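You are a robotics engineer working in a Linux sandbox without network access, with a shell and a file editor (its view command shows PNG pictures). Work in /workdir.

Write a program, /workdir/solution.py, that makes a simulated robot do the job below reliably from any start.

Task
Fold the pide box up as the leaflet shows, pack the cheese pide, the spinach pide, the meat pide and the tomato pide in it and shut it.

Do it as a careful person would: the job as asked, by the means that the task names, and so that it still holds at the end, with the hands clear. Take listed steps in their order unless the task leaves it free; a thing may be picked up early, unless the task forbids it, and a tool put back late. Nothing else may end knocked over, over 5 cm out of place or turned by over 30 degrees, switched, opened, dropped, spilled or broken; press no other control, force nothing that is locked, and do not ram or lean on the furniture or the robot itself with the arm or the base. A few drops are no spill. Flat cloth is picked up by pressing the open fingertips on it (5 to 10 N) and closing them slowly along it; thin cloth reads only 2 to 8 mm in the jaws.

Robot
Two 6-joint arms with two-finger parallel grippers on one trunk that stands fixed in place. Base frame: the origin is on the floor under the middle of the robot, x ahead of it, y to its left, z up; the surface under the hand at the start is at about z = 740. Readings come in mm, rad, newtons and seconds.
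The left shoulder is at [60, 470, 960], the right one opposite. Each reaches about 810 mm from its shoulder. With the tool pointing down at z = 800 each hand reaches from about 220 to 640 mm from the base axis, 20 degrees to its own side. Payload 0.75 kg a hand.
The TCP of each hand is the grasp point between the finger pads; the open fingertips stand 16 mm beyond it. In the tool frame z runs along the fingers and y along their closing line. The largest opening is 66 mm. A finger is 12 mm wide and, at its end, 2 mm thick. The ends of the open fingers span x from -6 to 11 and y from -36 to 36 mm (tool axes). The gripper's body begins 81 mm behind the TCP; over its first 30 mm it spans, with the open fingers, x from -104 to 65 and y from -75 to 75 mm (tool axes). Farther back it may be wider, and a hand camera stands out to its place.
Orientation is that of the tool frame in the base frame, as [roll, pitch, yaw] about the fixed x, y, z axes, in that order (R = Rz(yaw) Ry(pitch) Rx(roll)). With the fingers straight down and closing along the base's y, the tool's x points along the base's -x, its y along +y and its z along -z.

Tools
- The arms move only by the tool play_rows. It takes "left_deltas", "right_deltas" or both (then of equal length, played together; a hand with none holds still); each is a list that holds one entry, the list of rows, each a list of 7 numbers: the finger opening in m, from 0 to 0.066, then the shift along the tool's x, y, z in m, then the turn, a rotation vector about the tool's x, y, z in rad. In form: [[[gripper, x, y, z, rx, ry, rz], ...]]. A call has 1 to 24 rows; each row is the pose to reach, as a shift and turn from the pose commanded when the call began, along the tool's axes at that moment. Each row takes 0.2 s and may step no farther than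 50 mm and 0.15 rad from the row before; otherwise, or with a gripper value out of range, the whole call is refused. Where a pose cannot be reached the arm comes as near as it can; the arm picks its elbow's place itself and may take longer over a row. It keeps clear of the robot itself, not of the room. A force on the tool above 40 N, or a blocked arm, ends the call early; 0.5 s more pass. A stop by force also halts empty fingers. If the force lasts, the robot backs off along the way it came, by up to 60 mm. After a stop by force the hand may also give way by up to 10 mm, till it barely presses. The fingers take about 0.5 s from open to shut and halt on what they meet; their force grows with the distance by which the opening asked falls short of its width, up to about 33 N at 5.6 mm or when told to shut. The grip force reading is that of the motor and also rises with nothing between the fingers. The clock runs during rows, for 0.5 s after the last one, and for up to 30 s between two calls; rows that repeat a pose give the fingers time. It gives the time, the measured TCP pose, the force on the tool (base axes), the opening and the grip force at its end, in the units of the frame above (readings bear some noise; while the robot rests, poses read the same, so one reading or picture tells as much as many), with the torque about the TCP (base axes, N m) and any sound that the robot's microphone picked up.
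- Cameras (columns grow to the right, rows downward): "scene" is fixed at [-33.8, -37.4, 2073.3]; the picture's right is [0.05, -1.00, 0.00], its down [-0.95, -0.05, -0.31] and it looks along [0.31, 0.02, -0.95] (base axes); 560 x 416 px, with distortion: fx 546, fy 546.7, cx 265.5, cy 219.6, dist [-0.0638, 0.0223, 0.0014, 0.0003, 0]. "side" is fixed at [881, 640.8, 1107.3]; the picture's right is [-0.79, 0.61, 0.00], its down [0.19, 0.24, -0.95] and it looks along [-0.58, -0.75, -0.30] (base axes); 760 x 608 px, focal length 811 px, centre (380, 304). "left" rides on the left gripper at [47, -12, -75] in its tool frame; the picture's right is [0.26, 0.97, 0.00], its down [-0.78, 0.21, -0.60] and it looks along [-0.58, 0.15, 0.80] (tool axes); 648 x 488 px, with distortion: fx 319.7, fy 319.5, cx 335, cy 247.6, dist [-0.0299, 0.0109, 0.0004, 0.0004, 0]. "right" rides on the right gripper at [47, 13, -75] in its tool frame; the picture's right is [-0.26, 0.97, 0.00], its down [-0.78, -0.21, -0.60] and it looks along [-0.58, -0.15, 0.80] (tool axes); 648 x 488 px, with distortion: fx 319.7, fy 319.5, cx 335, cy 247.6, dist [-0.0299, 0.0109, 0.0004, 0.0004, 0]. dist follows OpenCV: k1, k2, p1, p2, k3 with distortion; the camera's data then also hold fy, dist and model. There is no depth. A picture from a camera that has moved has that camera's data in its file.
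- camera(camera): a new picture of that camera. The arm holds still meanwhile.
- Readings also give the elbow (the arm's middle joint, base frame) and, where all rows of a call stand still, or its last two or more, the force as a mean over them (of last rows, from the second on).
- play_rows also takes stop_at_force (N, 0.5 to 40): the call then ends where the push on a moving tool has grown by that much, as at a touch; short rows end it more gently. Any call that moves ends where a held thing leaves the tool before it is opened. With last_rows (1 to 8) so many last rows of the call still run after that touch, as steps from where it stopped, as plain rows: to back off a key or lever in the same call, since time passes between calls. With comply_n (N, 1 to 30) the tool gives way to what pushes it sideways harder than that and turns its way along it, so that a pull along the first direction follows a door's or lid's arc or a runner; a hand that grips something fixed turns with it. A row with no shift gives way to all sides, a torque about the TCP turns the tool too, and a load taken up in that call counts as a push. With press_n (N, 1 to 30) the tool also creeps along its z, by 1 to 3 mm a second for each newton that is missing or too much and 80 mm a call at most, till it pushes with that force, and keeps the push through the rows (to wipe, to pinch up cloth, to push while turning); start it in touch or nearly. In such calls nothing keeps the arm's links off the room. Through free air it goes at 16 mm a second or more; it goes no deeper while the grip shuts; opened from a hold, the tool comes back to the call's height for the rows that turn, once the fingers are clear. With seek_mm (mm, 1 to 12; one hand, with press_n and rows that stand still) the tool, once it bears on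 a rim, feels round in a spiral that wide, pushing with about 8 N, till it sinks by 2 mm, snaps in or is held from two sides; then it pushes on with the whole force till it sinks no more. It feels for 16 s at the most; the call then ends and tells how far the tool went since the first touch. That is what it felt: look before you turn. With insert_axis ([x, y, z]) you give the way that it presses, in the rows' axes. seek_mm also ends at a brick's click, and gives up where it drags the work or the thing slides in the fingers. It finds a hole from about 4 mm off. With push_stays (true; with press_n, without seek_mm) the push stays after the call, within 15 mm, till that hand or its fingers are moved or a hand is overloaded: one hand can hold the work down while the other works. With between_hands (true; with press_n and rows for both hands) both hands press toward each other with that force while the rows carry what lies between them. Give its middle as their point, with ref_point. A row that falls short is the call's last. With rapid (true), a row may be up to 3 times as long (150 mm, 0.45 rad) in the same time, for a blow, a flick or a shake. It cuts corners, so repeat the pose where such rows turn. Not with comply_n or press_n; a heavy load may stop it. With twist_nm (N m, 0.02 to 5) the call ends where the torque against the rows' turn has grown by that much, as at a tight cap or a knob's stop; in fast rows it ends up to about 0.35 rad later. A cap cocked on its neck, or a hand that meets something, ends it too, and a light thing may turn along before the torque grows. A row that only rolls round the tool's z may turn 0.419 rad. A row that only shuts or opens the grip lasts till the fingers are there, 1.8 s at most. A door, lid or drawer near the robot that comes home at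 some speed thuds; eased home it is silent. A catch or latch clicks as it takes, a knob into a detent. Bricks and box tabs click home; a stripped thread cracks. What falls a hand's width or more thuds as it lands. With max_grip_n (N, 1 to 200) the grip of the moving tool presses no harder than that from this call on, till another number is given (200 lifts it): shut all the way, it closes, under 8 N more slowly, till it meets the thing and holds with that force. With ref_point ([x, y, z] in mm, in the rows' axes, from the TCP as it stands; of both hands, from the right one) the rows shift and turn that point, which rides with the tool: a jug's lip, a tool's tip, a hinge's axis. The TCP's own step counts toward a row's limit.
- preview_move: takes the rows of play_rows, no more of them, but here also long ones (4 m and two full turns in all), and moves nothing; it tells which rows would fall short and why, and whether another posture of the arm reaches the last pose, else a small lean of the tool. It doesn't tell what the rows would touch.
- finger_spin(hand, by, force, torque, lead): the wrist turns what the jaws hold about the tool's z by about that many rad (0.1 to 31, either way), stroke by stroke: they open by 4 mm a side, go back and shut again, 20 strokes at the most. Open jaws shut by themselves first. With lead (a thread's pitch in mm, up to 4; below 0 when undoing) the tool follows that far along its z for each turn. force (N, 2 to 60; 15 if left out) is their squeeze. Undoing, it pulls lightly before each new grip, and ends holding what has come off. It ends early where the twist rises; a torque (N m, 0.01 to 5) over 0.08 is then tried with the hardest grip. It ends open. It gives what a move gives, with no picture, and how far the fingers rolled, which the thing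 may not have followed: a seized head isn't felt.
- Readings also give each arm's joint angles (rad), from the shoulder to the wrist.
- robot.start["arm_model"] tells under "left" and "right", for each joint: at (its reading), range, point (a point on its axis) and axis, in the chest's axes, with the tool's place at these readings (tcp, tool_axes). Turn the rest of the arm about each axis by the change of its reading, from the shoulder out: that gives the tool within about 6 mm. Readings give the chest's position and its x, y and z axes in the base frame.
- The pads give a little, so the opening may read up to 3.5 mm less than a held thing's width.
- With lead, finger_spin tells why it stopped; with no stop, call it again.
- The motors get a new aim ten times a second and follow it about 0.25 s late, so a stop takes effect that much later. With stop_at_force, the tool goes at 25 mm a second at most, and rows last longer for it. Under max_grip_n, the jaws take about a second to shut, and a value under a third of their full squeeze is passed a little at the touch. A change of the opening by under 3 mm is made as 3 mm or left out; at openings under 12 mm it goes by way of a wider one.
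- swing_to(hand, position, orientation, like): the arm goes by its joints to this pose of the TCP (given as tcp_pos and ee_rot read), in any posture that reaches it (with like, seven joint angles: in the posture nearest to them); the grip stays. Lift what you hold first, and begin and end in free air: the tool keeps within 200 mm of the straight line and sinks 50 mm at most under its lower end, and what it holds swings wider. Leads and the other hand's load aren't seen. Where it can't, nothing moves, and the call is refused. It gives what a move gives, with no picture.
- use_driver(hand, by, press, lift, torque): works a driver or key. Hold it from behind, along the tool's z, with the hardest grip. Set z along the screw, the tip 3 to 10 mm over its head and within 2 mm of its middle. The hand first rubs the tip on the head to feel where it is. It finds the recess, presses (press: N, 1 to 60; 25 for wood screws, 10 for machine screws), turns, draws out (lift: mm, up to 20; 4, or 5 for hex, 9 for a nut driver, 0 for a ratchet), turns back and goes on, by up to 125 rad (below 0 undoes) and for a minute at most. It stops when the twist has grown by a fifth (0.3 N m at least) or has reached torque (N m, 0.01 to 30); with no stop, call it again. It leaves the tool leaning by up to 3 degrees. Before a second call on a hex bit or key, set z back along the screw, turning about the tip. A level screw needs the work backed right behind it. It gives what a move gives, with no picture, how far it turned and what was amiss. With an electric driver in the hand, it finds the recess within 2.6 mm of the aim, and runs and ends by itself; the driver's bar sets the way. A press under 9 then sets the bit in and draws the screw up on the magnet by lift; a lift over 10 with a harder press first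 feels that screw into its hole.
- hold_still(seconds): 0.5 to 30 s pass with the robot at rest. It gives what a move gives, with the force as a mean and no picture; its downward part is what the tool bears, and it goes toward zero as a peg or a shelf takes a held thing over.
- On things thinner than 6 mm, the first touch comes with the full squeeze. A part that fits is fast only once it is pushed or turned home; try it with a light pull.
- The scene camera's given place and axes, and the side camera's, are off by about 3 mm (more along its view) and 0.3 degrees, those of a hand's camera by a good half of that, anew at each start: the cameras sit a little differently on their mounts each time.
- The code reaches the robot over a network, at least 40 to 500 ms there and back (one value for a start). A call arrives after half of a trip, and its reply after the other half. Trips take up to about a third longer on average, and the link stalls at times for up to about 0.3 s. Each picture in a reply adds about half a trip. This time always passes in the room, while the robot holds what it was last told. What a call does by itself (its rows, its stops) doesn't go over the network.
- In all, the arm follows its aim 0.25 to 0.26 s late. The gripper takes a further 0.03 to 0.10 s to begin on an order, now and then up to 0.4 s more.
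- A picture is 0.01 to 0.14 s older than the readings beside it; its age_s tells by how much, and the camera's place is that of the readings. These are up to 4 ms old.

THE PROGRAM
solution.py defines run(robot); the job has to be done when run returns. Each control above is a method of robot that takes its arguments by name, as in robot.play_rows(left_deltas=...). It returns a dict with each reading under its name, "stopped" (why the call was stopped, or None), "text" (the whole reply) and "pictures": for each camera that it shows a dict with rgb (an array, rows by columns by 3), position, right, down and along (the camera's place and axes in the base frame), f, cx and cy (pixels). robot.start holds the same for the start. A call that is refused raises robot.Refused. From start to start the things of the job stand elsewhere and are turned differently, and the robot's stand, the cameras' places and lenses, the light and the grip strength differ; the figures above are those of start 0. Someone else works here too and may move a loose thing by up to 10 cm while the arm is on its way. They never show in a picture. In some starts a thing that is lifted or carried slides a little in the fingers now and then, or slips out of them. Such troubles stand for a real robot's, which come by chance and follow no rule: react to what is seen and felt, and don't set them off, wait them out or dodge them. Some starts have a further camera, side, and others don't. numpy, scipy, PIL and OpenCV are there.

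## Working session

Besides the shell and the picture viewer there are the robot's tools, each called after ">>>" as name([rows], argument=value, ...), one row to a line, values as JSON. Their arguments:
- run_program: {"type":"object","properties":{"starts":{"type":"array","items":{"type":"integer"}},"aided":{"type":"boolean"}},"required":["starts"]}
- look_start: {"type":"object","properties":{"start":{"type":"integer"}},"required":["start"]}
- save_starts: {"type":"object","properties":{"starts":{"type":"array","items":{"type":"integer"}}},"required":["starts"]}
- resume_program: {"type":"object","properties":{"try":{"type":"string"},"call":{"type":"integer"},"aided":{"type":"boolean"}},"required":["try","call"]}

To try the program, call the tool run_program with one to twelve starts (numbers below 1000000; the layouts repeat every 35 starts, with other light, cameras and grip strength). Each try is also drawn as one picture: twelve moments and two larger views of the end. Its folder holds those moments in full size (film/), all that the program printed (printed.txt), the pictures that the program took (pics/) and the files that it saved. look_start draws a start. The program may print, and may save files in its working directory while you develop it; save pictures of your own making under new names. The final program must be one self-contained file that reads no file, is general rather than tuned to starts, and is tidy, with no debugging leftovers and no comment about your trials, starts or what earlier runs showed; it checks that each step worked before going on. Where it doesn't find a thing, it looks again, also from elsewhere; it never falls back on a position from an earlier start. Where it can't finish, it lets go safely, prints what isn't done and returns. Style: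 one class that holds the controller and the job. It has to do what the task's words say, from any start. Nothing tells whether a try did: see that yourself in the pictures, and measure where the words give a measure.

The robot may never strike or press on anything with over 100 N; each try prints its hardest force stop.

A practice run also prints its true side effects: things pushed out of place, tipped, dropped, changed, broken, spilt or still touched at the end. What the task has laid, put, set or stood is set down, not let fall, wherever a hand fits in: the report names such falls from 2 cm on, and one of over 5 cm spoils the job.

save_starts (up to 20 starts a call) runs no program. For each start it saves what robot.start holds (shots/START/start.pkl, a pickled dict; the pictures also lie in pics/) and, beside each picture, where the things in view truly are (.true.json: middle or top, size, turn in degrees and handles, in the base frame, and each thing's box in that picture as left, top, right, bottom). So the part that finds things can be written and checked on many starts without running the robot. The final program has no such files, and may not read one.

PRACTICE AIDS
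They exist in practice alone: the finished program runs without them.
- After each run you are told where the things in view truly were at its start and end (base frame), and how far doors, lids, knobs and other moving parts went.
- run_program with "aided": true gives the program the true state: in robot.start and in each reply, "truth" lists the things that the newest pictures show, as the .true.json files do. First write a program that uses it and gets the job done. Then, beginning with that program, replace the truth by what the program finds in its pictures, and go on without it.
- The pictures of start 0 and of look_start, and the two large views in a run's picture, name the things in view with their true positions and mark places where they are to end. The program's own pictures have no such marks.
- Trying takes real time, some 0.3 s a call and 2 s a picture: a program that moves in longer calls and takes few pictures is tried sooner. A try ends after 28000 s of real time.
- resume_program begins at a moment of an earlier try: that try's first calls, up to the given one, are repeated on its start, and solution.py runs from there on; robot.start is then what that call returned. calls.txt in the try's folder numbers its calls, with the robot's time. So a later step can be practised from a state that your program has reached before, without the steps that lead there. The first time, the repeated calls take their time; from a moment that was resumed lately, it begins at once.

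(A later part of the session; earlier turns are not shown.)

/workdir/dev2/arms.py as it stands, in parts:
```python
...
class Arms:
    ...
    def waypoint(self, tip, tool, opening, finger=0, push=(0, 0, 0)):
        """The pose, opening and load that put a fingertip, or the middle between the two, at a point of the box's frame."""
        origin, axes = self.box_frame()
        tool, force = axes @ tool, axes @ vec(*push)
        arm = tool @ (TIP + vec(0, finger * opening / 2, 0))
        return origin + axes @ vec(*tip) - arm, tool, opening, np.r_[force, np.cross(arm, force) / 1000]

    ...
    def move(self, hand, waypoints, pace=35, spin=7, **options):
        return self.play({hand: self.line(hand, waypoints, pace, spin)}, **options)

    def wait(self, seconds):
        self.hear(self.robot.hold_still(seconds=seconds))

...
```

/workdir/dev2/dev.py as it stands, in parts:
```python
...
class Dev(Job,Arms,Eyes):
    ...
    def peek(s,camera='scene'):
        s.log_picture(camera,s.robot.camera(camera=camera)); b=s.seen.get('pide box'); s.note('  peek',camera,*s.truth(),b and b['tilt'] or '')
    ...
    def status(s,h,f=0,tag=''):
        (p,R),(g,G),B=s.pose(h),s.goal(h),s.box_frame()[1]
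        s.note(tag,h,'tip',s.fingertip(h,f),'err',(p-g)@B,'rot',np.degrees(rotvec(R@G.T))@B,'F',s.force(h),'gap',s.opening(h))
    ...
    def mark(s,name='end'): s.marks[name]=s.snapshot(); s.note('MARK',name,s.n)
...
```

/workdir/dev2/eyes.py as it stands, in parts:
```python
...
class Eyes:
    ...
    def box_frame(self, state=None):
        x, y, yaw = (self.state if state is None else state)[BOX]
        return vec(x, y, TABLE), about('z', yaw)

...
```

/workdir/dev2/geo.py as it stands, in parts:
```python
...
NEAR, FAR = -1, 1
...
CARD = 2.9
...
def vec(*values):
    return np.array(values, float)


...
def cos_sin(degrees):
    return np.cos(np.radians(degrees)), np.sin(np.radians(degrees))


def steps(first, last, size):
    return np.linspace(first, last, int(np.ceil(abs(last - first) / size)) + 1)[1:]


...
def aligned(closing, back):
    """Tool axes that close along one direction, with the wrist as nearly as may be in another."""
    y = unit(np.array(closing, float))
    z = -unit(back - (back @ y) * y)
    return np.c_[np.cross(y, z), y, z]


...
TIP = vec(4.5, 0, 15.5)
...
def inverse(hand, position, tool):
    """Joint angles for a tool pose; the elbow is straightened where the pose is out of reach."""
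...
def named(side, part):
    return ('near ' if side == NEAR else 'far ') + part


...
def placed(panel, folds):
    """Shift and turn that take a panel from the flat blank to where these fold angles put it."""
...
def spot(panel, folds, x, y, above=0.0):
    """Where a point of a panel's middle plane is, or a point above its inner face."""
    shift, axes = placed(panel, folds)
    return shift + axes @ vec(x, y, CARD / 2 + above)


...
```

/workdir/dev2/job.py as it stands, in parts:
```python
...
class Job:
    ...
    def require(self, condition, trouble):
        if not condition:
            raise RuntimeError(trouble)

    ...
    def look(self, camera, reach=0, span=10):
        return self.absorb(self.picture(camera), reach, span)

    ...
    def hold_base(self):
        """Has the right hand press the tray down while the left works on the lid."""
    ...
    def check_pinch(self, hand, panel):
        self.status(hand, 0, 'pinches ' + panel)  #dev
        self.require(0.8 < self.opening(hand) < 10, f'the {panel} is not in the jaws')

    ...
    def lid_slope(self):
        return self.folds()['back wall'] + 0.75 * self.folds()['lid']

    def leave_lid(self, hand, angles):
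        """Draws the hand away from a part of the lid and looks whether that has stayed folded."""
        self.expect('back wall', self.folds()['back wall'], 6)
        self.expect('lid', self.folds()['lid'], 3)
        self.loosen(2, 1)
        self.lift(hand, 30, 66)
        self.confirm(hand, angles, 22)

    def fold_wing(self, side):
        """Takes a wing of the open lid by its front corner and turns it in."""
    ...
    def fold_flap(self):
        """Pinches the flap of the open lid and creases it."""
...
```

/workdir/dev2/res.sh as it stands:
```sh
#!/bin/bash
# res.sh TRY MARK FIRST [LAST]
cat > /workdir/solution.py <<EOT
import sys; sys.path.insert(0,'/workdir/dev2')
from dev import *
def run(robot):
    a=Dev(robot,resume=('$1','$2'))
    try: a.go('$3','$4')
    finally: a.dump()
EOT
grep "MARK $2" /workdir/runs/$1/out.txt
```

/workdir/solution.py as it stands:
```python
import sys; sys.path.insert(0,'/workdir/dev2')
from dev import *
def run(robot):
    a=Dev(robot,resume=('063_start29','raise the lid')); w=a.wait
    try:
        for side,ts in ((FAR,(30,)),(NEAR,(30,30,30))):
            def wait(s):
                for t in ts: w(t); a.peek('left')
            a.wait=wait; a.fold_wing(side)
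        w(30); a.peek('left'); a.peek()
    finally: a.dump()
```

```bash
cd /workdir/dev2; sed -n 420,803p job.py
```

```text
                                 push + vec(0, np.interp(hem, (50, 100, 130, 170), (5, 5, 7, 3)), 0))
        self.move(hand, [raising(14, 70, 35), raising(14, 70)], 25, free=True)
        self.move(hand, [raising(14)] + [raising(wall) for wall in steps(14, 88, 8)], 15)
        for first, last in ((40, 90), (90, 120), (120, 140), (140, 160), (160, 176)):
            self.move(hand, [rolling(hem) for hem in steps(first, last, 6)], 15, rest=1)
        self.status(hand, 1, 'rolled'); self.peek(hand)  #dev
        position, tool, _, load = rolling(180)
        self.move(hand, [(position, tool, 0, load)], rest=2)
        self.wait_until(lambda: self.opening(hand) < 11, 24)
        self.status(hand, 1, 'squeezed'); self.peek(hand)  #dev
        self.require(6 < self.opening(hand) < 14, 'the inner wall has not come down against the front wall')

    def seat_tabs(self):
        """Presses on the top of the pinched front wall till its tabs click into their slots."""
        tool, self.clicked = tilted(-70, 5), False
        self.move('right', [(*self.pose('right'), 0, NO_LOAD)], rest=1, max_grip_n=10)
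        self.lift('left', 45)
        self.move('left', [self.waypoint((-80, y, z), tool, 0) for y, z in ((-20, 75), (-91, 63))], free=True)
        self.move('left', [self.waypoint((-80, -91, 53.5), tool, 0, push=-33 * UP)], 4)
        self.move('right', [(*self.pose('right'), 0, np.r_[-22 * UP, 0, 0, 0])])
        self.wait_until(lambda: self.clicked, 60)
        self.status('right', 1, 'pulling'); self.status('left', 0, 'pressing'); self.peek('right')  #dev
        self.move('right', [(*self.pose('right'), opening, NO_LOAD) for opening in (0, 0, 24)], max_grip_n=200)
        self.lift('right', 70, 66)
        self.wait(6)
        self.lift('left', 70, 66)
        self.require(self.clicked, 'the tabs have not clicked')
        for crease in ('front wall', 'wall top', 'inner wall', 'near side', 'far side', 'near front ear', 'far front ear'):
            self.expect(crease, 89.5, 1)
        self.loosen(4, 2)
        for camera in HANDS:
            self.look(camera, span=15)
        self.move('left', [self.waypoint((-60, 30, 150), tilted(-45), 66)], free=True)
        self.fly('left', self.waypoint((0, 200, 150), tilted(-20), 66))

    def fold_back_ear(self, side):
        """Takes a back ear from above and turns it into the tray."""
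        hand, ear = 'left', named(side, 'back ear')
        self.creasing, first = (ear,), np.clip(self.folds()[ear], 0, 56)

        def held(angle, opening=0, height=0):
            folds = {**self.folds(), ear: angle}
            tool = about('y', -side * np.interp(angle, (10, 55), (20, 0))) @ aligned(-placed(ear, folds)[1][:, 2], UP)
            return self.waypoint(spot(ear, folds, 138 * side, 121) - height * tool[:, 2], tool, opening)
        if self.stands({ear: 95}):
            return
        if self.holding != 'wall':
            self.drag(REAR_WORK_PLACE)
        self.fly(hand, held(first, 66, 90))
        self.look(hand, 20, 15)
        self.move(hand, [held(first, 40, 35), held(first, 40)], 20, free=True)
        self.move(hand, [held(angle, 13) for angle in steps(first - 8, 56, 8)] + [held(56)], spin=8.3, rest=1)
        self.check_pinch(hand, ear)
        self.move(hand, [held(angle) for angle in steps(56, 160, 8)], spin=8.3, rest=3)
        self.check_pinch(hand, ear)
        self.move(hand, [held(angle) for angle in steps(160, 88, 8)] + [held(88, 16, height) for height in (0, 0, 60)], spin=8.3)
        self.loosen(2, 1)
        self.lift(hand, 40, 66)
        self.confirm(hand, {ear: 86})

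    def raise_lid(self):
        """Lifts the lid by its flap till the back wall stands against the ears, and lets it sink back."""
        hand, depth = 'left', 24
        self.creasing = ('back wall',)

        def behind(angle, back=0):
            tool = tilted(np.interp(angle, (37, 62), (-35, -10)))
            tip = spot('flap', {'back wall': angle, 'flap': 18}, 0, extent('flap')[2] - depth, -CARD / 2)
            return self.waypoint(tip - back * tool[:, 2], tool, 50, 1)
        if self.folds()['back wall'] > 28:
            return
        self.fly(hand, self.waypoint((0, 300, 130), tilted(-15), 66))
        self.hold_base()
        self.prise(hand, 'flap', 0, 0, 50)
        self.mark('prised flap')  #dev
        self.scoop(hand, 'flap', 0, 0, depth, pinch=False)
        self.peek()  #dev
        self.move(hand, [behind(angle) for angle in steps(37, 98, 5)], 20)
        self.wait(10)
        self.status(hand, 1, 'lid up'); self.peek()  #dev
        self.move(hand, [behind(angle) for angle in steps(98, 36, 5)] + [behind(36, 60)], 20)
        self.expect('lid', 0, 4)
        self.lift(hand, 20, 66)
        self.confirm(hand, {'back wall': 45}, 32)
        self.look('scene')

    def lid_slope(self):
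        return self.folds()['back wall'] + 0.75 * self.folds()['lid']

    def leave_lid(self, hand, angles):
        """Draws the hand away from a part of the lid and looks whether that has stayed folded."""
        self.expect('back wall', self.folds()['back wall'], 6)
        self.expect('lid', self.folds()['lid'], 3)
        self.loosen(2, 1)
        self.lift(hand, 30, 66)
        self.confirm(hand, angles, 22)

    def fold_wing(self, side):
        """Takes a wing of the open lid by its front corner and turns it in."""
        hand, wing = 'left', named(side, 'wing')
        self.creasing, lid, slope = (wing,), self.folds()['lid'], self.lid_slope()

        def folds(raised, turned=0):
            flex = lid + np.clip((raised - slope) / 5, 0, 6)
            return {'back wall': raised - 0.75 * flex, 'lid': flex, wing: turned}

        def held(raised, turned, swung, opening=0, back=0):
            axes, (cos, sin) = placed(wing, folds(raised, turned))[1], cos_sin(swung)
            tool = aligned(-side * axes[:, 2], axes @ vec(side * sin, cos, 0))
            return self.waypoint(spot(wing, folds(raised, turned), 135 * side, 266) + (6 - back) * tool[:, 2], tool, opening)

        def under(raised, opening, back=0):
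            tool = self.box_frame()[1].T @ held(64, 0, -10)[1]
            edge = spot(wing, folds(raised), 135 * side, 280, -CARD / 2)
            return self.waypoint(edge + (20 - back) * tool[:, 2], tool, opening, side)
        if self.stands({wing: 95}):
            return
        self.hold_base()
        self.fly(hand, under(slope - 5, 66, 75))
        self.look(hand)
        slope = self.lid_slope()
        self.move(hand, [under(slope - 5, 66)], 20, free=True)
        self.move(hand, [under(raised, np.interp(raised, (slope, 64), (50, 16))) for raised in steps(slope - 5, 64, 5)]
                  + [held(64, 0, -10)] * 2, 20, rest=2, max_grip_n=16)
        self.check_pinch(hand, wing)
        self.move(hand, [held(64 - turned / 15, turned, np.interp(turned, (0, 136), (-10, 55))) for turned in steps(0, 136, 8)],
                  spin=8.3)
        self.move(hand, [held(55, turned, 55) for turned in steps(136, 156, 6)], max_grip_n=200)
        self.wait(10)
        self.check_pinch(hand, wing)
        self.move(hand, [held(np.interp(turned, (88, 156), (slope + 4, 55)), turned, 55) for turned in steps(156, 88, 8)]
                  + [held(slope + 4, 88, 55, 18, back) for back in (0, 0, 60)], 25, 8.3)
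        self.leave_lid(hand, {wing: 85})

    def fold_flap(self):
        """Pinches the flap of the open lid and creases it."""
        hand, lid, slope = 'left', self.folds()['lid'], self.lid_slope()
        self.creasing = ('flap',)

        def held(raised, turned, opening=0, back=0):
            folds, tool = {'back wall': raised - 0.75 * lid, 'lid': lid, 'flap': turned}, tilted(raised + lid / 4 + turned - 90)
            return self.waypoint(spot('flap', folds, 0, extent('flap')[2] - 19) - back * tool[:, 2], tool, opening)
        self.hold_base()
        self.expect('flap', self.folds()['flap'], 12)
        self.fly(hand, held(slope, 18, 66, 75))
        self.look(hand, span=22)
        slope = self.lid_slope()
        self.move(hand, [held(slope, 18, 66)], 20, free=True)
        self.move(hand, [held(slope, 18)], rest=1)
        self.check_pinch(hand, 'flap')
        self.move(hand, [held(slope + t * (28 - slope), 18 + 92 * t) for t in steps(0, 1, 0.08)], rest=2)
        self.check_pinch(hand, 'flap')
        self.move(hand, [held(28 + t * (slope - 28), 110 - 55 * t) for t in steps(0, 1, 0.15)]
                  + [held(slope, 55, 30, back) for back in (0, 0, 50)])
        self.leave_lid(hand, {'flap': 58})
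        self.lift('right', 90, 66)
        self.holding = None
        self.look('right')

    def shut_lid(self):
        self.creasing = ('back wall', 'lid')
        self.clear_view()
        if not self.stands(SHUT):
            self.tuck_in()
        self.press_shut()
        self.park(*HANDS)
        self.loosen(4, 2)
        for crease in ('flap', 'near wing', 'far wing'):
            self.expect(crease, 90, 2)
        self.judge(self.picture('scene'), (SHUT, SPRUNG_OPEN, {'back wall': 70, 'lid': 65}), 7)
        self.require(self.stands(SHUT), 'it has sprung open')

    def tuck_in(self):
        """Pushes the lid over from behind and tucks its flap in behind the front wall."""
        lid, finger = self.folds()['lid'], tilted(55)
        slope = self.folds()['back wall'] + lid

        def folds(angle, flap=0):
            wall = min(89, angle - lid - np.clip((angle - slope) / 5, 0, 9))
            return {'back wall': wall, 'lid': angle - wall, 'flap': flap}

        def behind(angle, back=0):
            reach = np.interp(angle, (66, 88, 98, 112, 135), (147, 110, 70, 52, 48))
            tip = spot('lid', folds(angle), 0, extent('lid')[0] + reach, -CARD / 2)
            tool = tilted(np.interp(angle, (88, 112, 150), (-60, -48, -30)))
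            push = placed('lid', folds(angle))[1][:, 2] * np.interp(angle - slope, (0, 50), (0, 200)) / reach
            return self.waypoint(tip - back * tool[:, 2], tool, np.interp(angle, (130, 158, 170), (60, 53, 55)), -1,
                                 push - vec(0, np.interp(angle, (90, 110), (0, 2)), 0))

        def tucking(angle, flap, off=0):
            normal = placed('flap', folds(angle, flap))[1][:, 2]
            return self.waypoint(spot('flap', folds(angle, flap), 0, extent('flap')[0] + 24, -CARD / 2 - off), finger, 0,
                                 push=normal * np.interp(flap, (55, 105), (0, 7)) * (off == 0))
        self.fly('right', self.waypoint((0, -110, 100), finger, 0))
        self.check_place()
        self.move('right', [self.waypoint((0, -82, 64), finger, 0)], 20, free=True)
        self.move('right', [self.waypoint((0, -82, 52), finger, 0, push=-14 * UP)], 4)
        self.status('right', 0, 'on wall')  #dev
        position, *others = behind(slope - 8, 45)
        self.fly('left', (position + 70 * UP, *others))
        self.move('left', [behind(slope - 8, 45), behind(slope - 8)], 25, free=True)
        self.move('left', [behind(angle) for angle in steps(slope - 8, 158, 4)], 15, rest=2)
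        self.status('left', -1, 'lid down'); self.peek()  #dev
        for crease, angle in SPRUNG_OPEN.items():
            self.expect(crease, angle, 8)
        self.mark('lid down')  #dev
        self.move('right', [self.waypoint((0, y, z), finger, 0) for y, z in ((-82, 54), (-95, 60), (-125, 66), (-125, 112))]
                  + [tucking(158, 52, 10)], 20)
        self.move('right', [tucking(158, flap) for flap in steps(46, 110, 6)], 8)
        self.status('right', 0, 'flap pushed'); self.peek()  #dev
        angles = steps(158, 171, 1.5)
        self.play({'left': self.line('left', [behind(angle) for angle in angles]),
                   'right': self.line('right', [tucking(angle, np.interp(angle, (165, 171), (110, 100))) for angle in angles])})
        self.status('right', 0, 'flap in'); self.status('left', -1, 'flap in'); self.peek()  #dev
        self.move('right', [self.waypoint((0, y, z), finger, 0) for y, z in ((-100, 66), (-100, 100))], 20)

    def press_shut(self):
        """Presses the lid down till it is flush with the front wall, on which the other finger comes to bear."""
        def spanning(height, force=0):
            return self.waypoint((0, -81, height), tilted(8), 20, -1, -force * UP)
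        self.move('right', [spanning(100)], 20, free=True)
        self.move('right', [spanning(78), spanning(56, 4), spanning(52, 28)], 5)
        self.lift('left', 60, 66)
        self.wait(8)
        self.status('right', -1, 'pressed'); self.peek()  #dev
        self.require(self.fingertip('right', -1)[2] < 58, 'it does not go down')
        self.lift('right', 70, 66)

    # The pides. Their places are x, y and the turn of their length away from y.

    def clear_view(self):
        """Parks the hands, and brings the tray back if it has been moved far."""
        self.park(*HANDS)
        self.was_moved()
        if apart(REAR_WORK_PLACE, self.state[BOX]) > 35:
            self.bring(REAR_WORK_PLACE, 0)
            self.park(*HANDS)

    def in_tray(self, place):
        """A pide's place in the box's frame."""
        origin, axes = self.box_frame()
        return vec(*((vec(*place[:2], TABLE) - origin) @ axes)[:2], (place[2] - self.state[BOX][2] + 90) % 180 - 90)

    def lies_in_tray(self, place):
        return (np.abs(self.in_tray(place) - (0, 4, 0)) < (92, 23, 20)).all()

    def sight_pide(self, picture, kind, middle, half, floor):
        likeness, place = self.spot_pide(picture, kind, middle, half, floor)
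        self.log_pide(picture, kind, likeness, place, floor)  #dev
        return place if likeness > 0.28 else None

    def floor_at(self, picture, place):
        """The height of what a pide lies on: the tray, the bare table or the board."""
        if (np.abs(self.in_tray(place)[:2]) < (112, 87)).all():
            return TABLE + CARD
        cos, sin = cos_sin(np.arange(0, 360, 6))
        ring = vec(*place[:2], BOARD) + np.c_[31 * cos, 72 * sin, 0 * cos] @ about('z', place[2]).T
        bare = sample(self.cardness(picture), project(picture, self.view(picture), ring)) < -0.5
        self.note('   bare', bare.mean())  #dev
        return TABLE if bare.mean() > 0.68 else BOARD

    def find_pide(self, kind):
        """A pide's place and the height of what it lies on."""
        for picture in self.viewpoints():
            place = self.sight_pide(picture, kind, (500, 0), (280, 500), BOARD)
            if place is not None:
                floor = self.floor_at(picture, place)
                return self.spot_pide(picture, kind, place, (20, 20), floor)[1], floor
        raise RuntimeError('it is not in sight')

    def grip_for(self, place, floor):
        """The hand that reaches a pide most squarely, its axes and fingertips' place in the pide's frame, and their tilt."""
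        axes, cramped = about('z', place[2]), np.interp(self.in_tray(place)[0], (185, 215), (-10, 0))
        for effort in np.linspace(0, 2, 21):
            tilt, skew, incline = (np.interp(effort, (0, 1, 2), angles)
                                   for angles in ((20, 34, 36), (0, 0, 26), (cramped, cramped, 17)))
            tip = vec(0, 0, 2.5 + 5 * cos_sin(tilt)[1] + 24 * abs(cos_sin(incline)[1]))
            tools = {hand: about('z', -k * skew) @ about('y', -incline) @ tilted(k * tilt, 0, 90 * k) for hand, k in SIGN.items()}
            spans = {hand: np.linalg.norm(vec(*place[:2], floor) + tip - axes @ tool @ (TIP + WRIST * UP) - SHOULDER[hand])
                     for hand, tool in tools.items()}
            hand = min(spans, key=spans.get)
            if spans[hand] < REACH:
                break
        self.note('   grip', hand, tilt, skew, incline, spans[hand])  #dev
        return hand, tools[hand], tip, tilt

    def pick(self, kind, place, floor):
        """Takes a pide gently across its middle and lifts it."""
        hand, tool, tip, tilt = self.grip_for(place, floor)

        def over(height, opening, back=0, aside=0):
            axes = about('z', place[2])
            return (vec(*place[:2], floor + height) + axes @ (tip - tool @ (TIP + vec(-aside, 0, back))), axes @ tool,
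                    opening, NO_LOAD)
        self.fly(hand, over(30, 66, 110, 20))
        for back in (70, 25, 0):
            place = self.sight_pide(self.picture(hand), kind, place, (18, 18), floor)
            self.require(place is not None, 'it is not where it was seen')
            if back:
                self.move(hand, [over(0, 66, back, back / 4)], free=True)
        self.settle(hand, over(0, 66, 6))
        self.move(hand, [over(0, 58)], 5)
        self.status(hand, 0, 'at pide')  #dev
        self.move(hand, [over(0, 0)], rest=10, max_grip_n=4.5)
        self.status(hand, 0, 'has pide'); self.note(self.reply[hand + '_grasp_force'])  #dev
        self.require(self.opening(hand) > 15, 'it is not in the jaws')
        self.way_back = hand, over
        self.carry(hand, [over(15, 0), over(66, 0)], 12)
        self.status(hand, 0, 'lifted'); self.peek(hand); self.note(self.seen.get(kind + ' pide'))  #dev
        return hand, tool, tip, tilt

    def carry(self, hand, waypoints, pace):
        if not self.move(hand, waypoints, pace, carrying=True) or self.opening(hand) < 15:
            self.way_back = None
            raise RuntimeError('it has slipped out of the jaws')

    def set_down(self, hand, over):
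        """Lowers the pide in a hand onto a place, given as the waypoints over it, and lets go."""
        self.carry(hand, [over(66, 0), over(27, 0)], 12)
        self.move(hand, [over(1, 0)], 5)
        self.status(hand, 0, 'set down'); self.pides()  #dev
        opening, self.way_back = self.opening(hand) + 9, None
        self.move(hand, [over(1, opening, back) for back in (0, 0, 0, 35)] + [over(1, 66, 115)], 15, max_grip_n=200)

    def put(self, hand, tool, tip, tilt, x):
        """Carries the pide in a hand round the lid and sets it down in the tray."""
        tool, clear = about('x', -SIGN[hand] * (tilt - 20)) @ tool, 66 + 62 * cos_sin(tilt - 20)[1]

        def over(height, opening, back=0, x=x, y=4):
            return self.waypoint(vec(x, y, CARD + height) + tip - back * tool[:, 2], tool, opening)
        start = self.fingertip(hand)
        if start[0] > 112 or start[1] > 45:
            self.carry(hand, [over(clear, 0, 0, max(start[0] - 40, 175), start[1]), over(clear, 0, 0, 150, min(start[1], 45))], 25)
        self.carry(hand, [over(clear, 0)], 25)
        if self.was_moved():
            self.carry(hand, [over(clear + 15, 0)], 25)
            self.look(hand)
        self.set_down(hand, over)

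    def nudge(self, place, x):
        """Slides a pide sideways along the tray's floor with two fingertips."""
        start, way = self.in_tray(place), np.sign(x - self.in_tray(place)[0])
        lead = way * (26 if way > 0 else 24)

        def beside(x, height, opening=50):
            return self.waypoint((x - lead, start[1], height), DOWN, opening)
        clear = start[0] - way * (7 + 28 * abs(cos_sin(start[2])[1]))
        self.fly('right', beside(clear, 90))
        self.check_place()
        self.move('right', [beside(clear, CARD + 5)], 15, free=True)
        self.move('right', [beside(x, CARD + 5)], 6)
        self.status('right', 0, 'nudged')  #dev
        self.move('right', [beside(x - way * 5, CARD + 6), beside(x - way * 5, 110, 66)], 20, free=True)
        self.loosen(3, 1)

    def place_in_tray(self, hand, kind):
        picture = self.picture(hand)
        self.absorb(picture)
        place = self.sight_pide(picture, kind, self.state[BOX], (100, 60), TABLE + CARD)
        self.require(place is not None and self.lies_in_tray(place), 'it does not lie in the tray')
        return place

    def pack(self, kind):
        drop, slot = SLOTS[kind]
        self.clear_view()
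        place, floor = self.find_pide(kind)
        if not self.lies_in_tray(place):
            hand, *grip = self.pick(kind, place, floor)
            self.put(hand, *grip, drop)
            place = self.place_in_tray(hand, kind)
        if slot != drop and abs(self.in_tray(place)[0] - slot) > 8:
            self.park('left')
            self.nudge(place, slot)
            self.require(abs(self.in_tray(self.place_in_tray('right', kind))[0] - slot) < 10, 'it has not slid to its place')

    def count_pides(self):
        self.clear_view()
        missing = list(FILLINGS)
        for picture in self.viewpoints():
            missing = [kind for kind in missing
                       if self.sight_pide(picture, kind, self.state[BOX], (100, 40), TABLE + CARD) is None]
            if not missing:
                return
        raise RuntimeError('not there: ' + ', '.join(missing))
```

```bash
cd /workdir/dev2; cat > t10.py <<'EOF'
from geo import *
np.set_printoptions(precision=2,suppress=True,linewidth=200)
org=vec(332,-15,740)
for slope in (35,42):
  f={'back wall':slope}
  A=placed('lid',f)[1]
  for side in (FAR,NEAR):
    for sgn in (1,-1):
      for sw in (0,15):
        out=[]
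        for th in (70,120,170):
            h=(180-th)/2
            c=A@vec(side*cos_sin(h)[1],0,cos_sin(h)[0]); w=A@vec(-side*cos_sin(h)[0],0,cos_sin(h)[1])
            tool=aligned(sgn*c,A[:,1]*cos_sin(sw)[0]-w*cos_sin(sw)[1])
            p=org+spot('lid',f,107*side,261)+w*18-tool@TIP
            out.append(inverse('left',p,tool))
        print(slope,side,sgn,sw,*out)
EOF
python t10.py; cat eyes.py | sed -n 1,200p
```

```text
35 1 1 0 [-0.24  0.44  1.99 -1.29  0.97  2.88] [-0.23  0.44  2.02 -1.31  0.97 -2.93] [-0.22  0.45  2.04 -1.32  0.97 -2.46]
35 1 1 15 [-0.17  0.6   1.88 -1.33  1.26  2.97] [-0.18  0.6   1.83 -1.2   1.27 -2.98] [-0.2   0.58  1.8  -1.09  1.24 -2.63]
35 1 -1 0 [-0.23  0.46  1.98 -1.29  0.98 -0.25] [-0.22  0.46  2.   -1.3   0.98  0.21] [-0.22  0.47  2.01 -1.3   0.98  0.66]
35 1 -1 15 [-0.16  0.63  1.85 -1.32  1.26 -0.17] [-0.18  0.63  1.8  -1.2   1.28  0.16] [-0.2   0.61  1.76 -1.09  1.25  0.49]
35 -1 1 0 [-0.46  0.09  2.69 -1.75  0.84 -1.06] [-0.44  0.11  2.68 -1.74  0.85 -1.48] [-0.42  0.13  2.68 -1.74  0.86 -1.88]
35 -1 1 15 [-0.44  0.28  2.81 -2.16  1.15 -0.58] [-0.52  0.21  2.84 -2.31  1.04 -1.  ] [-0.6   0.11  2.84 -2.39  0.86 -1.46]
35 -1 -1 0 [-0.47  0.07  2.66 -1.72  0.83  2.03] [-0.43  0.11  2.65 -1.71  0.85  1.62] [-0.41  0.14  2.65 -1.71  0.86  1.23]
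35 -1 -1 15 [-0.44  0.24  2.79 -2.13  1.12  2.51] [-0.5   0.18  2.82 -2.27  1.01  2.1 ] [-0.56  0.11  2.82 -2.33  0.85  1.65]
42 1 1 0 [-0.32  0.37  1.94 -1.13  0.9   2.64] [-0.31  0.36  1.98 -1.14  0.89  3.11] [-0.3   0.37  2.   -1.16  0.89 -2.7 ]
42 1 1 15 [-0.23  0.51  1.85 -1.24  1.17  2.79] [-0.25  0.52  1.8  -1.11  1.2   3.12] [-0.26  0.52  1.77 -0.98  1.19 -2.83]
42 1 -1 0 [-0.3   0.39  1.93 -1.13  0.9  -0.48] [-0.3   0.39  1.95 -1.14  0.9  -0.03] [-0.29  0.39  1.96 -1.14  0.9   0.43]
42 1 -1 15 [-0.22  0.54  1.83 -1.23  1.18 -0.34] [-0.24  0.55  1.77 -1.1   1.21 -0.02] [-0.26  0.54  1.73 -0.98  1.2   0.3 ]
42 -1 1 0 [-0.59 -0.05  2.62 -1.55  0.66 -1.43] [-0.57 -0.03  2.61 -1.55  0.68 -1.84] [-0.55 -0.01  2.62 -1.56  0.69 -2.24]
42 -1 1 15 [-0.58  0.06  2.77 -2.15  0.87 -0.81] [-0.67 -0.01  2.79 -2.29  0.71 -1.21] [-0.74 -0.08  2.77 -2.32  0.53 -1.68]
42 -1 -1 0 [-0.6  -0.05  2.59 -1.51  0.66  1.66] [-0.56 -0.02  2.58 -1.51  0.68  1.26] [-0.53  0.01  2.59 -1.53  0.7   0.88]
42 -1 -1 15 [-0.58  0.03  2.75 -2.11  0.84  2.28] [-0.64 -0.02  2.76 -2.23  0.7   1.88] [-0.7  -0.07  2.75 -2.25  0.53  1.41]
from geo import *


class Eyes:
    def start_estimate(self):
        self.state, spread = np.zeros(STATES), np.full(STATES, 0.15)
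        self.mount, self.seen_from = {}, {}
        self.cast = {camera: np.zeros(2) for camera in MOUNT}
        self.tints = {camera: np.zeros(len(TINTS)) for camera in MOUNT}
        for hand in HANDS:
            spread[OFFSET[hand]] = vec(30, 20, 30, 50, 60, 60) / 1000
            spread[DRIFT[hand]] = DRIFT_SIZE
            spread[MOUNT[hand]] = vec(1.7, 1.7, 1.7, 0.003, 0.003, 0.003)
            position, tool = self.read_pose(hand)
            axes, place = told_view(self.reply['pictures'][hand])
            self.mount[hand] = tool.T @ axes, tool.T @ (place - position)
            self.seen_from[hand] = self.joints(hand)
        spread[MOUNT['scene']] = vec(4, 4, 6, 0.006, 0.006, 0.006)
        self.mount['scene'] = told_view(self.reply['pictures']['scene'])
        self.doubt = np.diag(spread ** 2)

    def forget(self, part, spread, value=None):
        self.doubt[part, :] = self.doubt[:, part] = 0
        index = np.atleast_1d(np.arange(STATES)[part])
        self.doubt[index, index] = np.square(spread)
        if value is not None:
            self.state[part] = value

    def expect(self, crease, angle, spread=5):
        self.forget(FOLD[crease], spread, angle)

    def folds(self, state=None):
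        state = self.state if state is None else state
        return {name: state[i] for name, i in FOLD.items()}

    def box_frame(self, state=None):
        x, y, yaw = (self.state if state is None else state)[BOX]
        return vec(x, y, TABLE), about('z', yaw)

    def error(self, hand, state=None):
        state = self.state if state is None else state
        return state[OFFSET[hand]] + state[DRIFT[hand]]

    def on_mount(self, camera, state):
        axes, place = self.mount[camera]
        error = state[MOUNT[camera]]
        return turn(error[3:]) @ axes, place + error[:3]

    def view(self, picture, state=None):
        state, camera = self.state if state is None else state, picture['camera']
        axes, place = self.on_mount(camera, state)
        if camera == 'scene':
            return axes, place
        position, tool = forward(camera, picture['joints'] + self.error(camera, state))
        return tool @ axes, position + tool @ place

    def prepare(self, camera, picture):
        """Adds to a picture what the estimates need: the arm's joints and how far each pixel is card-coloured."""
        picture = dict(picture, camera=camera)
        if camera in HANDS:
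            axes, place = told_view(picture)
            tool = axes @ self.mount[camera][0].T
            q = picture['joints'] = nudged(camera, self.joints(camera), place - tool @ self.mount[camera][1], tool)
            keep = np.exp(-np.abs(q - self.seen_from[camera]).max() / 0.5)
            self.seen_from[camera], part = q, DRIFT[camera]
            self.state[part] *= keep
            self.doubt[part, :] *= keep
            self.doubt[:, part] *= keep
            self.doubt[part, part] += np.diag(DRIFT_SIZE ** 2) * (1.02 - keep ** 2)
        rgb = cv2.GaussianBlur(picture['rgb'].astype(np.float32), (0, 0), 0.8) + 4
        picture['warmth'], picture['yellowness'] = np.log(rgb[..., 0] / rgb[..., 1]), np.log(rgb[..., 1] / rgb[..., 2])
        picture['light'] = rgb.mean(2) * self.open_view(picture)
        return picture

    def open_view(self, picture):
        """Which pixels the robot's own stand, arms and fingers leave free."""
        camera, view, (height, width) = picture['camera'], self.view(picture), picture['rgb'].shape[:2]
        pixels = np.stack(np.meshgrid(np.arange(1.5, width, 4), np.arange(1.5, height, 4)), -1)
        way = unit(rays(picture, view, pixels))
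        walls = (STAND[:, None] - view[1]) / way
        hidden = np.maximum(walls.min(0).max(1), 0) < walls.max(0).min(1)
        for hand in set(HANDS) - {camera}:
            position, tool, _, (shoulder, _, elbow, wrist, *_) = links(hand, self.joints(hand) + self.error(hand))
            balls = [(a + (b - a) * t, radius) for t in np.linspace(0, 1, 9)
                     for a, b, radius in ((shoulder, elbow, 45), (elbow, wrist, 42), (wrist, position - 70 * tool[:, 2], 42))]
            balls += [(position + tool @ point, radius) for point, radius in gripper_balls(self.opening(hand))]
            for centre, radius in balls:
                ahead = way @ (centre - view[1])
                hidden |= (ahead > 0) & (np.sum((centre - view[1]) ** 2) - ahead ** 2 < (radius + 4) ** 2)
        free = np.uint8(~hidden.reshape(pixels.shape[:2])).repeat(4, 0).repeat(4, 1)[:height, :width].copy()
        if camera in HANDS:
            finger = np.vstack([FINGER_EDGE, [(-27, 6, -55), (21, 26, -42), (16, 4, -45), (5, 40, -45)]])
            for k in (-1, 1):
                corners = project(picture, self.on_mount(camera, self.state), (finger + [0, self.opening(camera) / 2, 0]) * [1, k, 1])
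                hull = cv2.convexHull(np.int32(corners))
                cv2.polylines(cv2.fillConvexPoly(free, hull, 0), [hull], True, 0, 7)
        return free

    def refine(self, state, predict, measured, noise, softness):
        """The state that best fits the measurements and what was known before, its covariance, and the misfits."""
        size = np.sqrt(np.diag(self.doubt))
        misfit = measured - predict(state)
        slope = np.zeros((len(misfit), STATES))
        for i in predict.parts:
            nudge = np.eye(STATES)[i] * (1e-4 if size[i] < 0.1 else 1e-2)
            slope[:, i] = (predict(state + nudge) + misfit - measured) / nudge[i]
        best, left = state, misfit
        for _ in range(4):
            weight = min(1, 40 / max(len(misfit), 1)) / (noise ** 2 + (softness / 3) ** 2 + left ** 2 / 2)
            doubt = np.linalg.solve(np.eye(STATES) + self.doubt @ (slope.T * weight) @ slope, self.doubt)
            best = self.state + doubt @ (slope.T * weight) @ (misfit + slope @ (state - self.state))
            left = misfit - slope @ (best - state)
        return best, (doubt + doubt.T) / 2, left

    def sight_fingers(self, hand, pictures):
        """Finds how a hand's camera sits on its mount from the outline of the open fingers."""
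        lens = pictures[0]
        points, directions = along_outline(FINGER_EDGE, 2, 2)
        points = np.vstack([(points + [0, 33, 0]) * [1, k, 1] for k in (-1, 1)])
        directions = np.vstack([directions * [1, k, 1] for k in (-1, 1)])
        layers = [np.log(cv2.GaussianBlur(p['rgb'][..., i].astype(np.float32), (0, 0), 0.8) + 10)
                  for p in pictures for i in range(3)]
        state = self.state
        for span in (16, 10, 6, 3, 2):
            pixels = project(lens, self.on_mount(hand, state), points)
            normal = unit(project(lens, self.on_mount(hand, state), points + directions / 10) - pixels) @ [[0, -1], [1, 0]]
            offsets = np.arange(-span - 1, span + 1.1, 0.5)
            cuts = np.array([sample(layer, pixels[:, None] + offsets[:, None] * normal[:, None]) for layer in layers])
            shift, _ = peak_of(np.abs(cuts[..., 4:] - cuts[..., :-4]).mean(0), offsets[2:-2])

            def predict(trial):
                return (project(lens, self.on_mount(hand, trial), points) * normal).sum(1)
            predict.parts = range(STATES)[MOUNT[hand]]
            state, doubt, _ = self.refine(state, predict, (pixels * normal).sum(1) + shift, 0.3, span - 2)
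        self.state, self.doubt = state, doubt

    def panel_frames(self, state):
        origin, axes = self.box_frame(state)
        folds = self.folds(state)
        frames = [placed(name, folds) for name in PANELS]
        return np.array([origin + axes @ shift for shift, _ in frames]), np.array([axes @ fold for _, fold in frames])

    def skyline(self, picture, state):
        """The blank's edges that should show against the table: panel, point, pixel and outward direction."""
        view = self.view(picture, state)
        shifts, turns = self.panel_frames(state)
        axes = turns[RIM_PANEL]
        points = shifts[RIM_PANEL] + np.einsum('nij,nj->ni', axes, RIM_POINT)
        outward = np.einsum('nij,nj->ni', axes, RIM_OUTWARD)
        pixels = project(picture, view, points)
        normal = unit(project(picture, view, points + np.cross(axes[..., 2], outward)) - pixels + 1e-9) @ [[0, -1], [1, 0]]
        normal *= np.where(((project(picture, view, points + outward) - pixels) * normal).sum(1) < 0, -1, 1)[:, None]
        face = np.sign(((project(picture, view, points + axes[..., 2]) - pixels) * normal).sum(1)) * CARD / 2
        points = points + axes[..., 2] * face[:, None]
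        pixels = project(picture, view, points)
        depth = (points - view[1]) @ view[0][:, 2]
        clear = (depth > 40) & (np.abs(pixels - 300).max(1) < 600)
        for distance in (3, 7):
            direction = rays(picture, view, pixels + distance * normal)
            for shift, fold, (_, _, _, outline) in zip(shifts, turns, PANELS.values()):
                start, way = (view[1] - shift) @ fold, direction @ fold
                reach = (CARD / 2 - start[2]) / (way[:, 2] + 1e-9)
                hit = (start + way * reach[:, None])[:, None, :2] - outline
                sides = unit(np.roll(outline, -1, 0) - outline)
                clear &= (reach < 0) | ((hit[..., 1] * sides[:, 0] - hit[..., 0] * sides[:, 1]).min(1) < -0.8)
        return (RIM_PANEL[clear], (RIM_POINT + face[:, None] * UP)[clear], pixels[clear], normal[clear], depth[clear])

    def cardness(self, picture):
        """1 where a pixel has the colour of card, -1 where it has that of the table."""
        if 'cardness' not in picture:
            grid = np.stack(np.meshgrid(np.arange(190, 480, 6), np.arange(-400, 400, 6), TABLE), -1).reshape(-1, 3)
            pixels = project(picture, self.view(picture), grid)
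            warmth, light = sample(picture['warmth'], pixels), sample(picture['light'], pixels)
            shade = 0.25 * np.median(light[light > 0]) if light.any() else 0
            counts = self.tints[picture['camera']]
            counts += np.exp(-((warmth[light > shade, None] - TINTS) / 0.025) ** 2).sum(0)
            paired = np.sqrt(counts) + np.sqrt(np.interp(TINTS - CARD_OVER_TABLE, TINTS, counts))
            picture['tint'] = TINTS[np.argmax(paired * (TINTS > 0.04))]
            picture['cardness'] = np.clip((picture['warmth'] - picture['tint'] + 0.1) / 0.09, -1, 1) * (picture['light'] > shade)
            bare = sample(picture['cardness'], pixels) < -0.99
            if bare.sum() > 300:
                colour = vec(np.median(warmth[bare]), np.median(sample(picture['yellowness'], pixels)[bare]))
                self.cast[picture['camera']] = colour - TABLE_COLOUR
        return picture['cardness']

    def sweep(self, picture, reach, spin):
        """The state with the blank shifted and turned to where its outline fits a picture best."""
        view, cardness = self.view(picture), self.cardness(picture).astype(np.float32)
        _, _, pixels, normal, depth = self.skyline(picture, self.state)
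        if len(pixels) < 10:
            return self.state
        cell = 3 if reach > 40 else 2
        origin, half = self.box_frame()[0], int((420 + reach) / cell)
        rim = at_height(picture, view, pixels, TABLE + 1)
        outward = unit(at_height(picture, view, pixels + normal, TABLE + 1) - rim)
        span = np.arange(-half, half + 1) * cell
        ground = np.stack(np.meshgrid(span, span, 1), -1)[:, :, 0] + origin
        ground = sample(cardness, project(picture, view, ground))
        card, table = (cv2.GaussianBlur(np.clip(k * ground, 0, 1), (0, 0), 1) for k in (1, -1))
        shifts = np.stack(np.meshgrid(*[np.arange(-int(reach / cell), int(reach / cell) + 1)] * 2), -1).reshape(-1, 2)
```

```bash
cd /workdir/dev2; python - <<'EOF'
s=open('job.py').read()
a=s.index("    def fold_wing(self, side):"); b=s.index("    def fold_flap(self):")
new='''    def fold_wing(self, side):
        wing = named(side, 'wing')
        self.creasing = (wing,)
        self.hold_base()
        if self.folds()[wing] < 55:
            self.turn_wing(side, wing)
            self.mark('turned ' + wing)  #dev
        for peak, seconds in ((166, 2), (172, 6), (180, 15)):
            if self.folds()[wing] < 89:
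                self.press_wing(side, wing, peak, seconds)
        self.require(self.folds()[wing] > 86, 'it springs back too far')

    def turn_wing(self, side, wing):
        """Takes a wing of the open lid by its front corner and turns it in."""
        hand, lid, slope = 'left', self.folds()['lid'], self.lid_slope()

        def folds(raised, turned=0):
            flex = lid + np.clip((raised - slope) / 5, 0, 6)
            return {'back wall': raised - 0.75 * flex, 'lid': flex, wing: turned}

        def held(raised, turned, swung, opening=0, back=0):
            axes, (cos, sin) = placed(wing, folds(raised, turned))[1], cos_sin(swung)
            tool = aligned(-side * axes[:, 2], axes @ vec(side * sin, cos, 0))
            return self.waypoint(spot(wing, folds(raised, turned), 135 * side, 266) + (6 - back) * tool[:, 2], tool, opening)

        def under(raised, opening, back=0):
            tool = self.box_frame()[1].T @ held(64, 0, -10)[1]
            edge = spot(wing, folds(raised), 135 * side, 280, -CARD / 2)
            return self.waypoint(edge + (20 - back) * tool[:, 2], tool, opening, side)
        self.fly(hand, under(slope - 5, 66, 75))
        self.look(hand)
        slope = self.lid_slope()
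        self.move(hand, [under(slope - 5, 66)], 20, free=True)
        self.move(hand, [under(raised, np.interp(raised, (slope, 64), (50, 16))) for raised in steps(slope - 5, 64, 5)]
                  + [held(64, 0, -10)] * 2, 20, rest=2, max_grip_n=16)
        self.check_pinch(hand, wing)
        self.move(hand, [held(64 - turned / 15, turned, np.interp(turned, (0, 136), (-10, 55))) for turned in steps(0, 136, 8)],
                  spin=8.3)
        self.move(hand, [held(55, 144, 55)], rest=3, max_grip_n=200)
        self.check_pinch(hand, wing)
        self.move(hand, [held(np.interp(turned, (76, 144), (slope + 4, 55)), turned, 55) for turned in steps(144, 76, 8)]
                  + [held(slope + 4, 76, 55, 18, back) for back in (0, 0, 60)], 25, 8.3)
        self.leave_lid(hand, {wing: 73})

    def press_wing(self, side, wing, peak, seconds):
        """Squeezes a wing against the lid, since it springs back a long way and has to clear the side wall."""
        hand, rest = 'left', self.folds()[wing]

        def astride(turned, spare=0, back=0, reach=30):
            folds = {**self.folds(), wing: turned}
            upper, lower = (spot(panel, folds, side * (107 + k * reach), 262, -CARD / 2) for panel, k in ((wing, 1), ('lid', -1)))
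            tool = aligned(lower - upper, placed('lid', folds)[1][:, 1])
            return self.waypoint((upper + lower) / 2 - 8 * tool[:, 0] - back * tool[:, 2] if side == FAR else
                                 (upper + lower) / 2 + 10 * tool[:, 0] - back * tool[:, 2], tool,
                                 np.clip(np.linalg.norm(upper - lower) + spare, 0, 66))
        self.fly(hand, astride(rest, 66, 110, 20))
        self.look(hand)
        self.move(hand, [astride(rest, 66, 0, 20), astride(rest, 66)], 20, free=True)
        self.status(hand, 0, 'astride'); self.peek(hand)  #dev
        self.move(hand, [astride(turned, -1) for turned in steps(rest - 8, 130, 8)], rest=1)
        self.status(hand, 0, 'half'); self.peek(hand)  #dev
        self.move(hand, [astride(turned, -1) for turned in steps(130, peak, 8)], rest=1)
        self.wait(seconds)
        self.status(hand, 0, 'flat'); self.peek(hand); self.peek()  #dev
        self.move(hand, [astride(turned, (peak - turned) / 6) for turned in steps(peak, 90, 10)]
                  + [astride(90, 66, back, 20) for back in (0, 90)], 25)
        self.leave_lid(hand, {wing: 95})

'''
open('job.py','w').write(s[:a]+new+s[b:])
EOF
python - <<'EOF'
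import sys; sys.path.insert(0,'/workdir/dev2')
from geo import *
np.set_printoptions(precision=2,suppress=True)
for side in (FAR,NEAR):
    wing=named(side,'wing'); folds={'back wall':0,wing:120}
    upper, lower = (spot(panel, folds, side * (107 + k * 30), 262, -CARD / 2) for panel, k in ((wing, 1), ('lid', -1)))
    print(upper,lower,aligned(lower - upper, placed('lid', folds)[1][:, 1])[:,0])
EOF
```

```text
[ 93.26 262.    28.16] [ 77. 262.   0.] [-0.87  0.    0.5 ]
[-93.26 262.    28.16] [-77. 262.   0.] [-0.87  0.   -0.5 ]
```

```bash
cd /workdir/dev2; python - <<'EOF'
s=open('job.py').read()
s=s.replace('''            return self.waypoint((upper + lower) / 2 - 8 * tool[:, 0] - back * tool[:, 2] if side == FAR else
                                 (upper + lower) / 2 + 10 * tool[:, 0] - back * tool[:, 2], tool,
''','''            return self.waypoint((upper + lower) / 2 - tool @ vec(9 * side, 0, back), tool,
''')
open('job.py','w').write(s)
EOF
./res.sh 063_start29 'raise the lid' 'far wing' 'fold the flap'
```

```text
[226 442s] MARK raise the lid 226
```

>>> resume_program(try="063_start29", call=226, aided=true)

```text
start 29: the program ran to its end; ended at 566 s after 61 calls; force stops 0; side effects: none; picture: runs/065_start29/film.png
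truly, at the start (base frame, mm): pide box middle [402.0, -2.0, 741.0], turned 18.0 degrees; cheese pide middle [594.0, 255.0, 763.0], turned -82.0 degrees; pide box inside top [401.0, 0.0, 743.0], turned 18.0 degrees; spinach pide middle [608.0, 102.0, 762.0], turned -87.0 degrees; meat pide middle [621.0, -52.0, 762.0], turned -83.0 degrees; tomato pide middle [635.0, -205.0, 763.0], turned -88.0 degrees; pide box inner wall middle [452.0, -159.0, 741.0], turned to -0.0 degrees (shut 90.0, open 0.0); pide box wall top middle [444.0, -134.0, 741.0], turned to -0.0 degrees (shut 90.0, open 0.0); pide box front wall middle [435.0, -108.0, 741.0], turned to -0.0 degrees (shut 90.0, open 0.0); pide box left front ear middle [307.0, -150.0, 741.0], turned to -0.0 degrees (shut 90.0, open 0.0); pide box right front ear middle [565.0, -68.0, 741.0], turned to -0.0 degrees (shut 90.0, open 0.0); pide box left side middle [273.0, -43.0, 741.0], turned to 0.0 degrees (shut 90.0, open 0.0); pide box lid middle [336.0, 204.0, 741.0], turned to 0.0 degrees (shut 90.0, open 0.0); pide box back wall middle [368.0, 104.0, 741.0], turned to -0.0 degrees (shut 90.0, open 0.0); pide box left lid wing middle [216.0, 169.0, 741.0], turned to 0.0 degrees (shut 90.0, open 0.0); pide box left back ear middle [239.0, 62.0, 741.0], turned to 0.0 degrees (shut 90.0, open 0.0)
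truly, at the end (base frame, mm): pide box middle [332.0, -18.0, 741.0], turned -2.0 degrees; cheese pide middle [594.0, 255.0, 763.0], turned -82.0 degrees; pide box inside top [332.0, -16.0, 743.0], turned -2.0 degrees; spinach pide middle [608.0, 102.0, 762.0], turned -87.0 degrees; meat pide middle [621.0, -52.0, 762.0], turned -83.0 degrees; tomato pide middle [635.0, -205.0, 763.0], turned -88.0 degrees; pide box wall top middle [329.0, -101.0, 790.0], turned to 77.8 degrees (shut 90.0, open 0.0); pide box lid flap middle [341.0, 223.0, 902.0], turned to 55.4 degrees (shut 90.0, open 0.0); pide box inner wall middle [329.0, -98.0, 767.0], turned to 101.2 degrees (shut 90.0, open 0.0); pide box front wall middle [329.0, -105.0, 766.0], turned to 89.5 degrees (shut 90.0, open 0.0); pide box right side middle [444.0, -22.0, 766.0], turned to 88.6 degrees (shut 90.0, open 0.0); pide box left side middle [220.0, -14.0, 766.0], turned to 89.3 degrees (shut 90.0, open 0.0); pide box back wall middle [336.0, 87.0, 757.0], turned to 40.3 degrees (shut 90.0, open 0.0); pide box right back ear middle [420.0, 65.0, 766.0], turned to 84.5 degrees (shut 90.0, open 0.0); pide box left back ear middle [250.0, 71.0, 766.0], turned to 85.3 degrees (shut 90.0, open 0.0); pide box lid middle [339.0, 165.0, 828.0], turned to 2.1 degrees (shut 90.0, open 0.0)
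truly, parts that move: pide box inner wall turns from 90 (shut) to 0 (open) degrees: -0 at the start, -0 to 101.2 on the way, 101.2 at the end; pide box wall top turns from 90 (shut) to 0 (open) degrees: -0 at the start, -0 to 78 on the way, 77.8 at the end; pide box front wall turns from 90 (shut) to 0 (open) degrees: -0 at the start, -0 to 89.5 on the way, 89.5 at the end; pide box left front ear turns from 90 (shut) to 0 (open) degrees: -0 at the start, -0 to 89.6 on the way, 89.6 at the end; pide box right front ear turns from 90 (shut) to 0 (open) degrees: -0 at the start, -0 to 89.6 on the way, 89.6 at the end; pide box left side turns from 90 (shut) to 0 (open) degrees: 0 at the start, 0 to 89.5 on the way, 89.3 at the end; pide box lid turns from 90 (shut) to 0 (open) degrees: 0 at the start, 0 to 5.9 on the way, 2.1 at the end; pide box back wall turns from 90 (shut) to 0 (open) degrees: -0 at the start, -0 to 63.2 on the way, 40.3 at the end
The box is folded, packed and shut.
```

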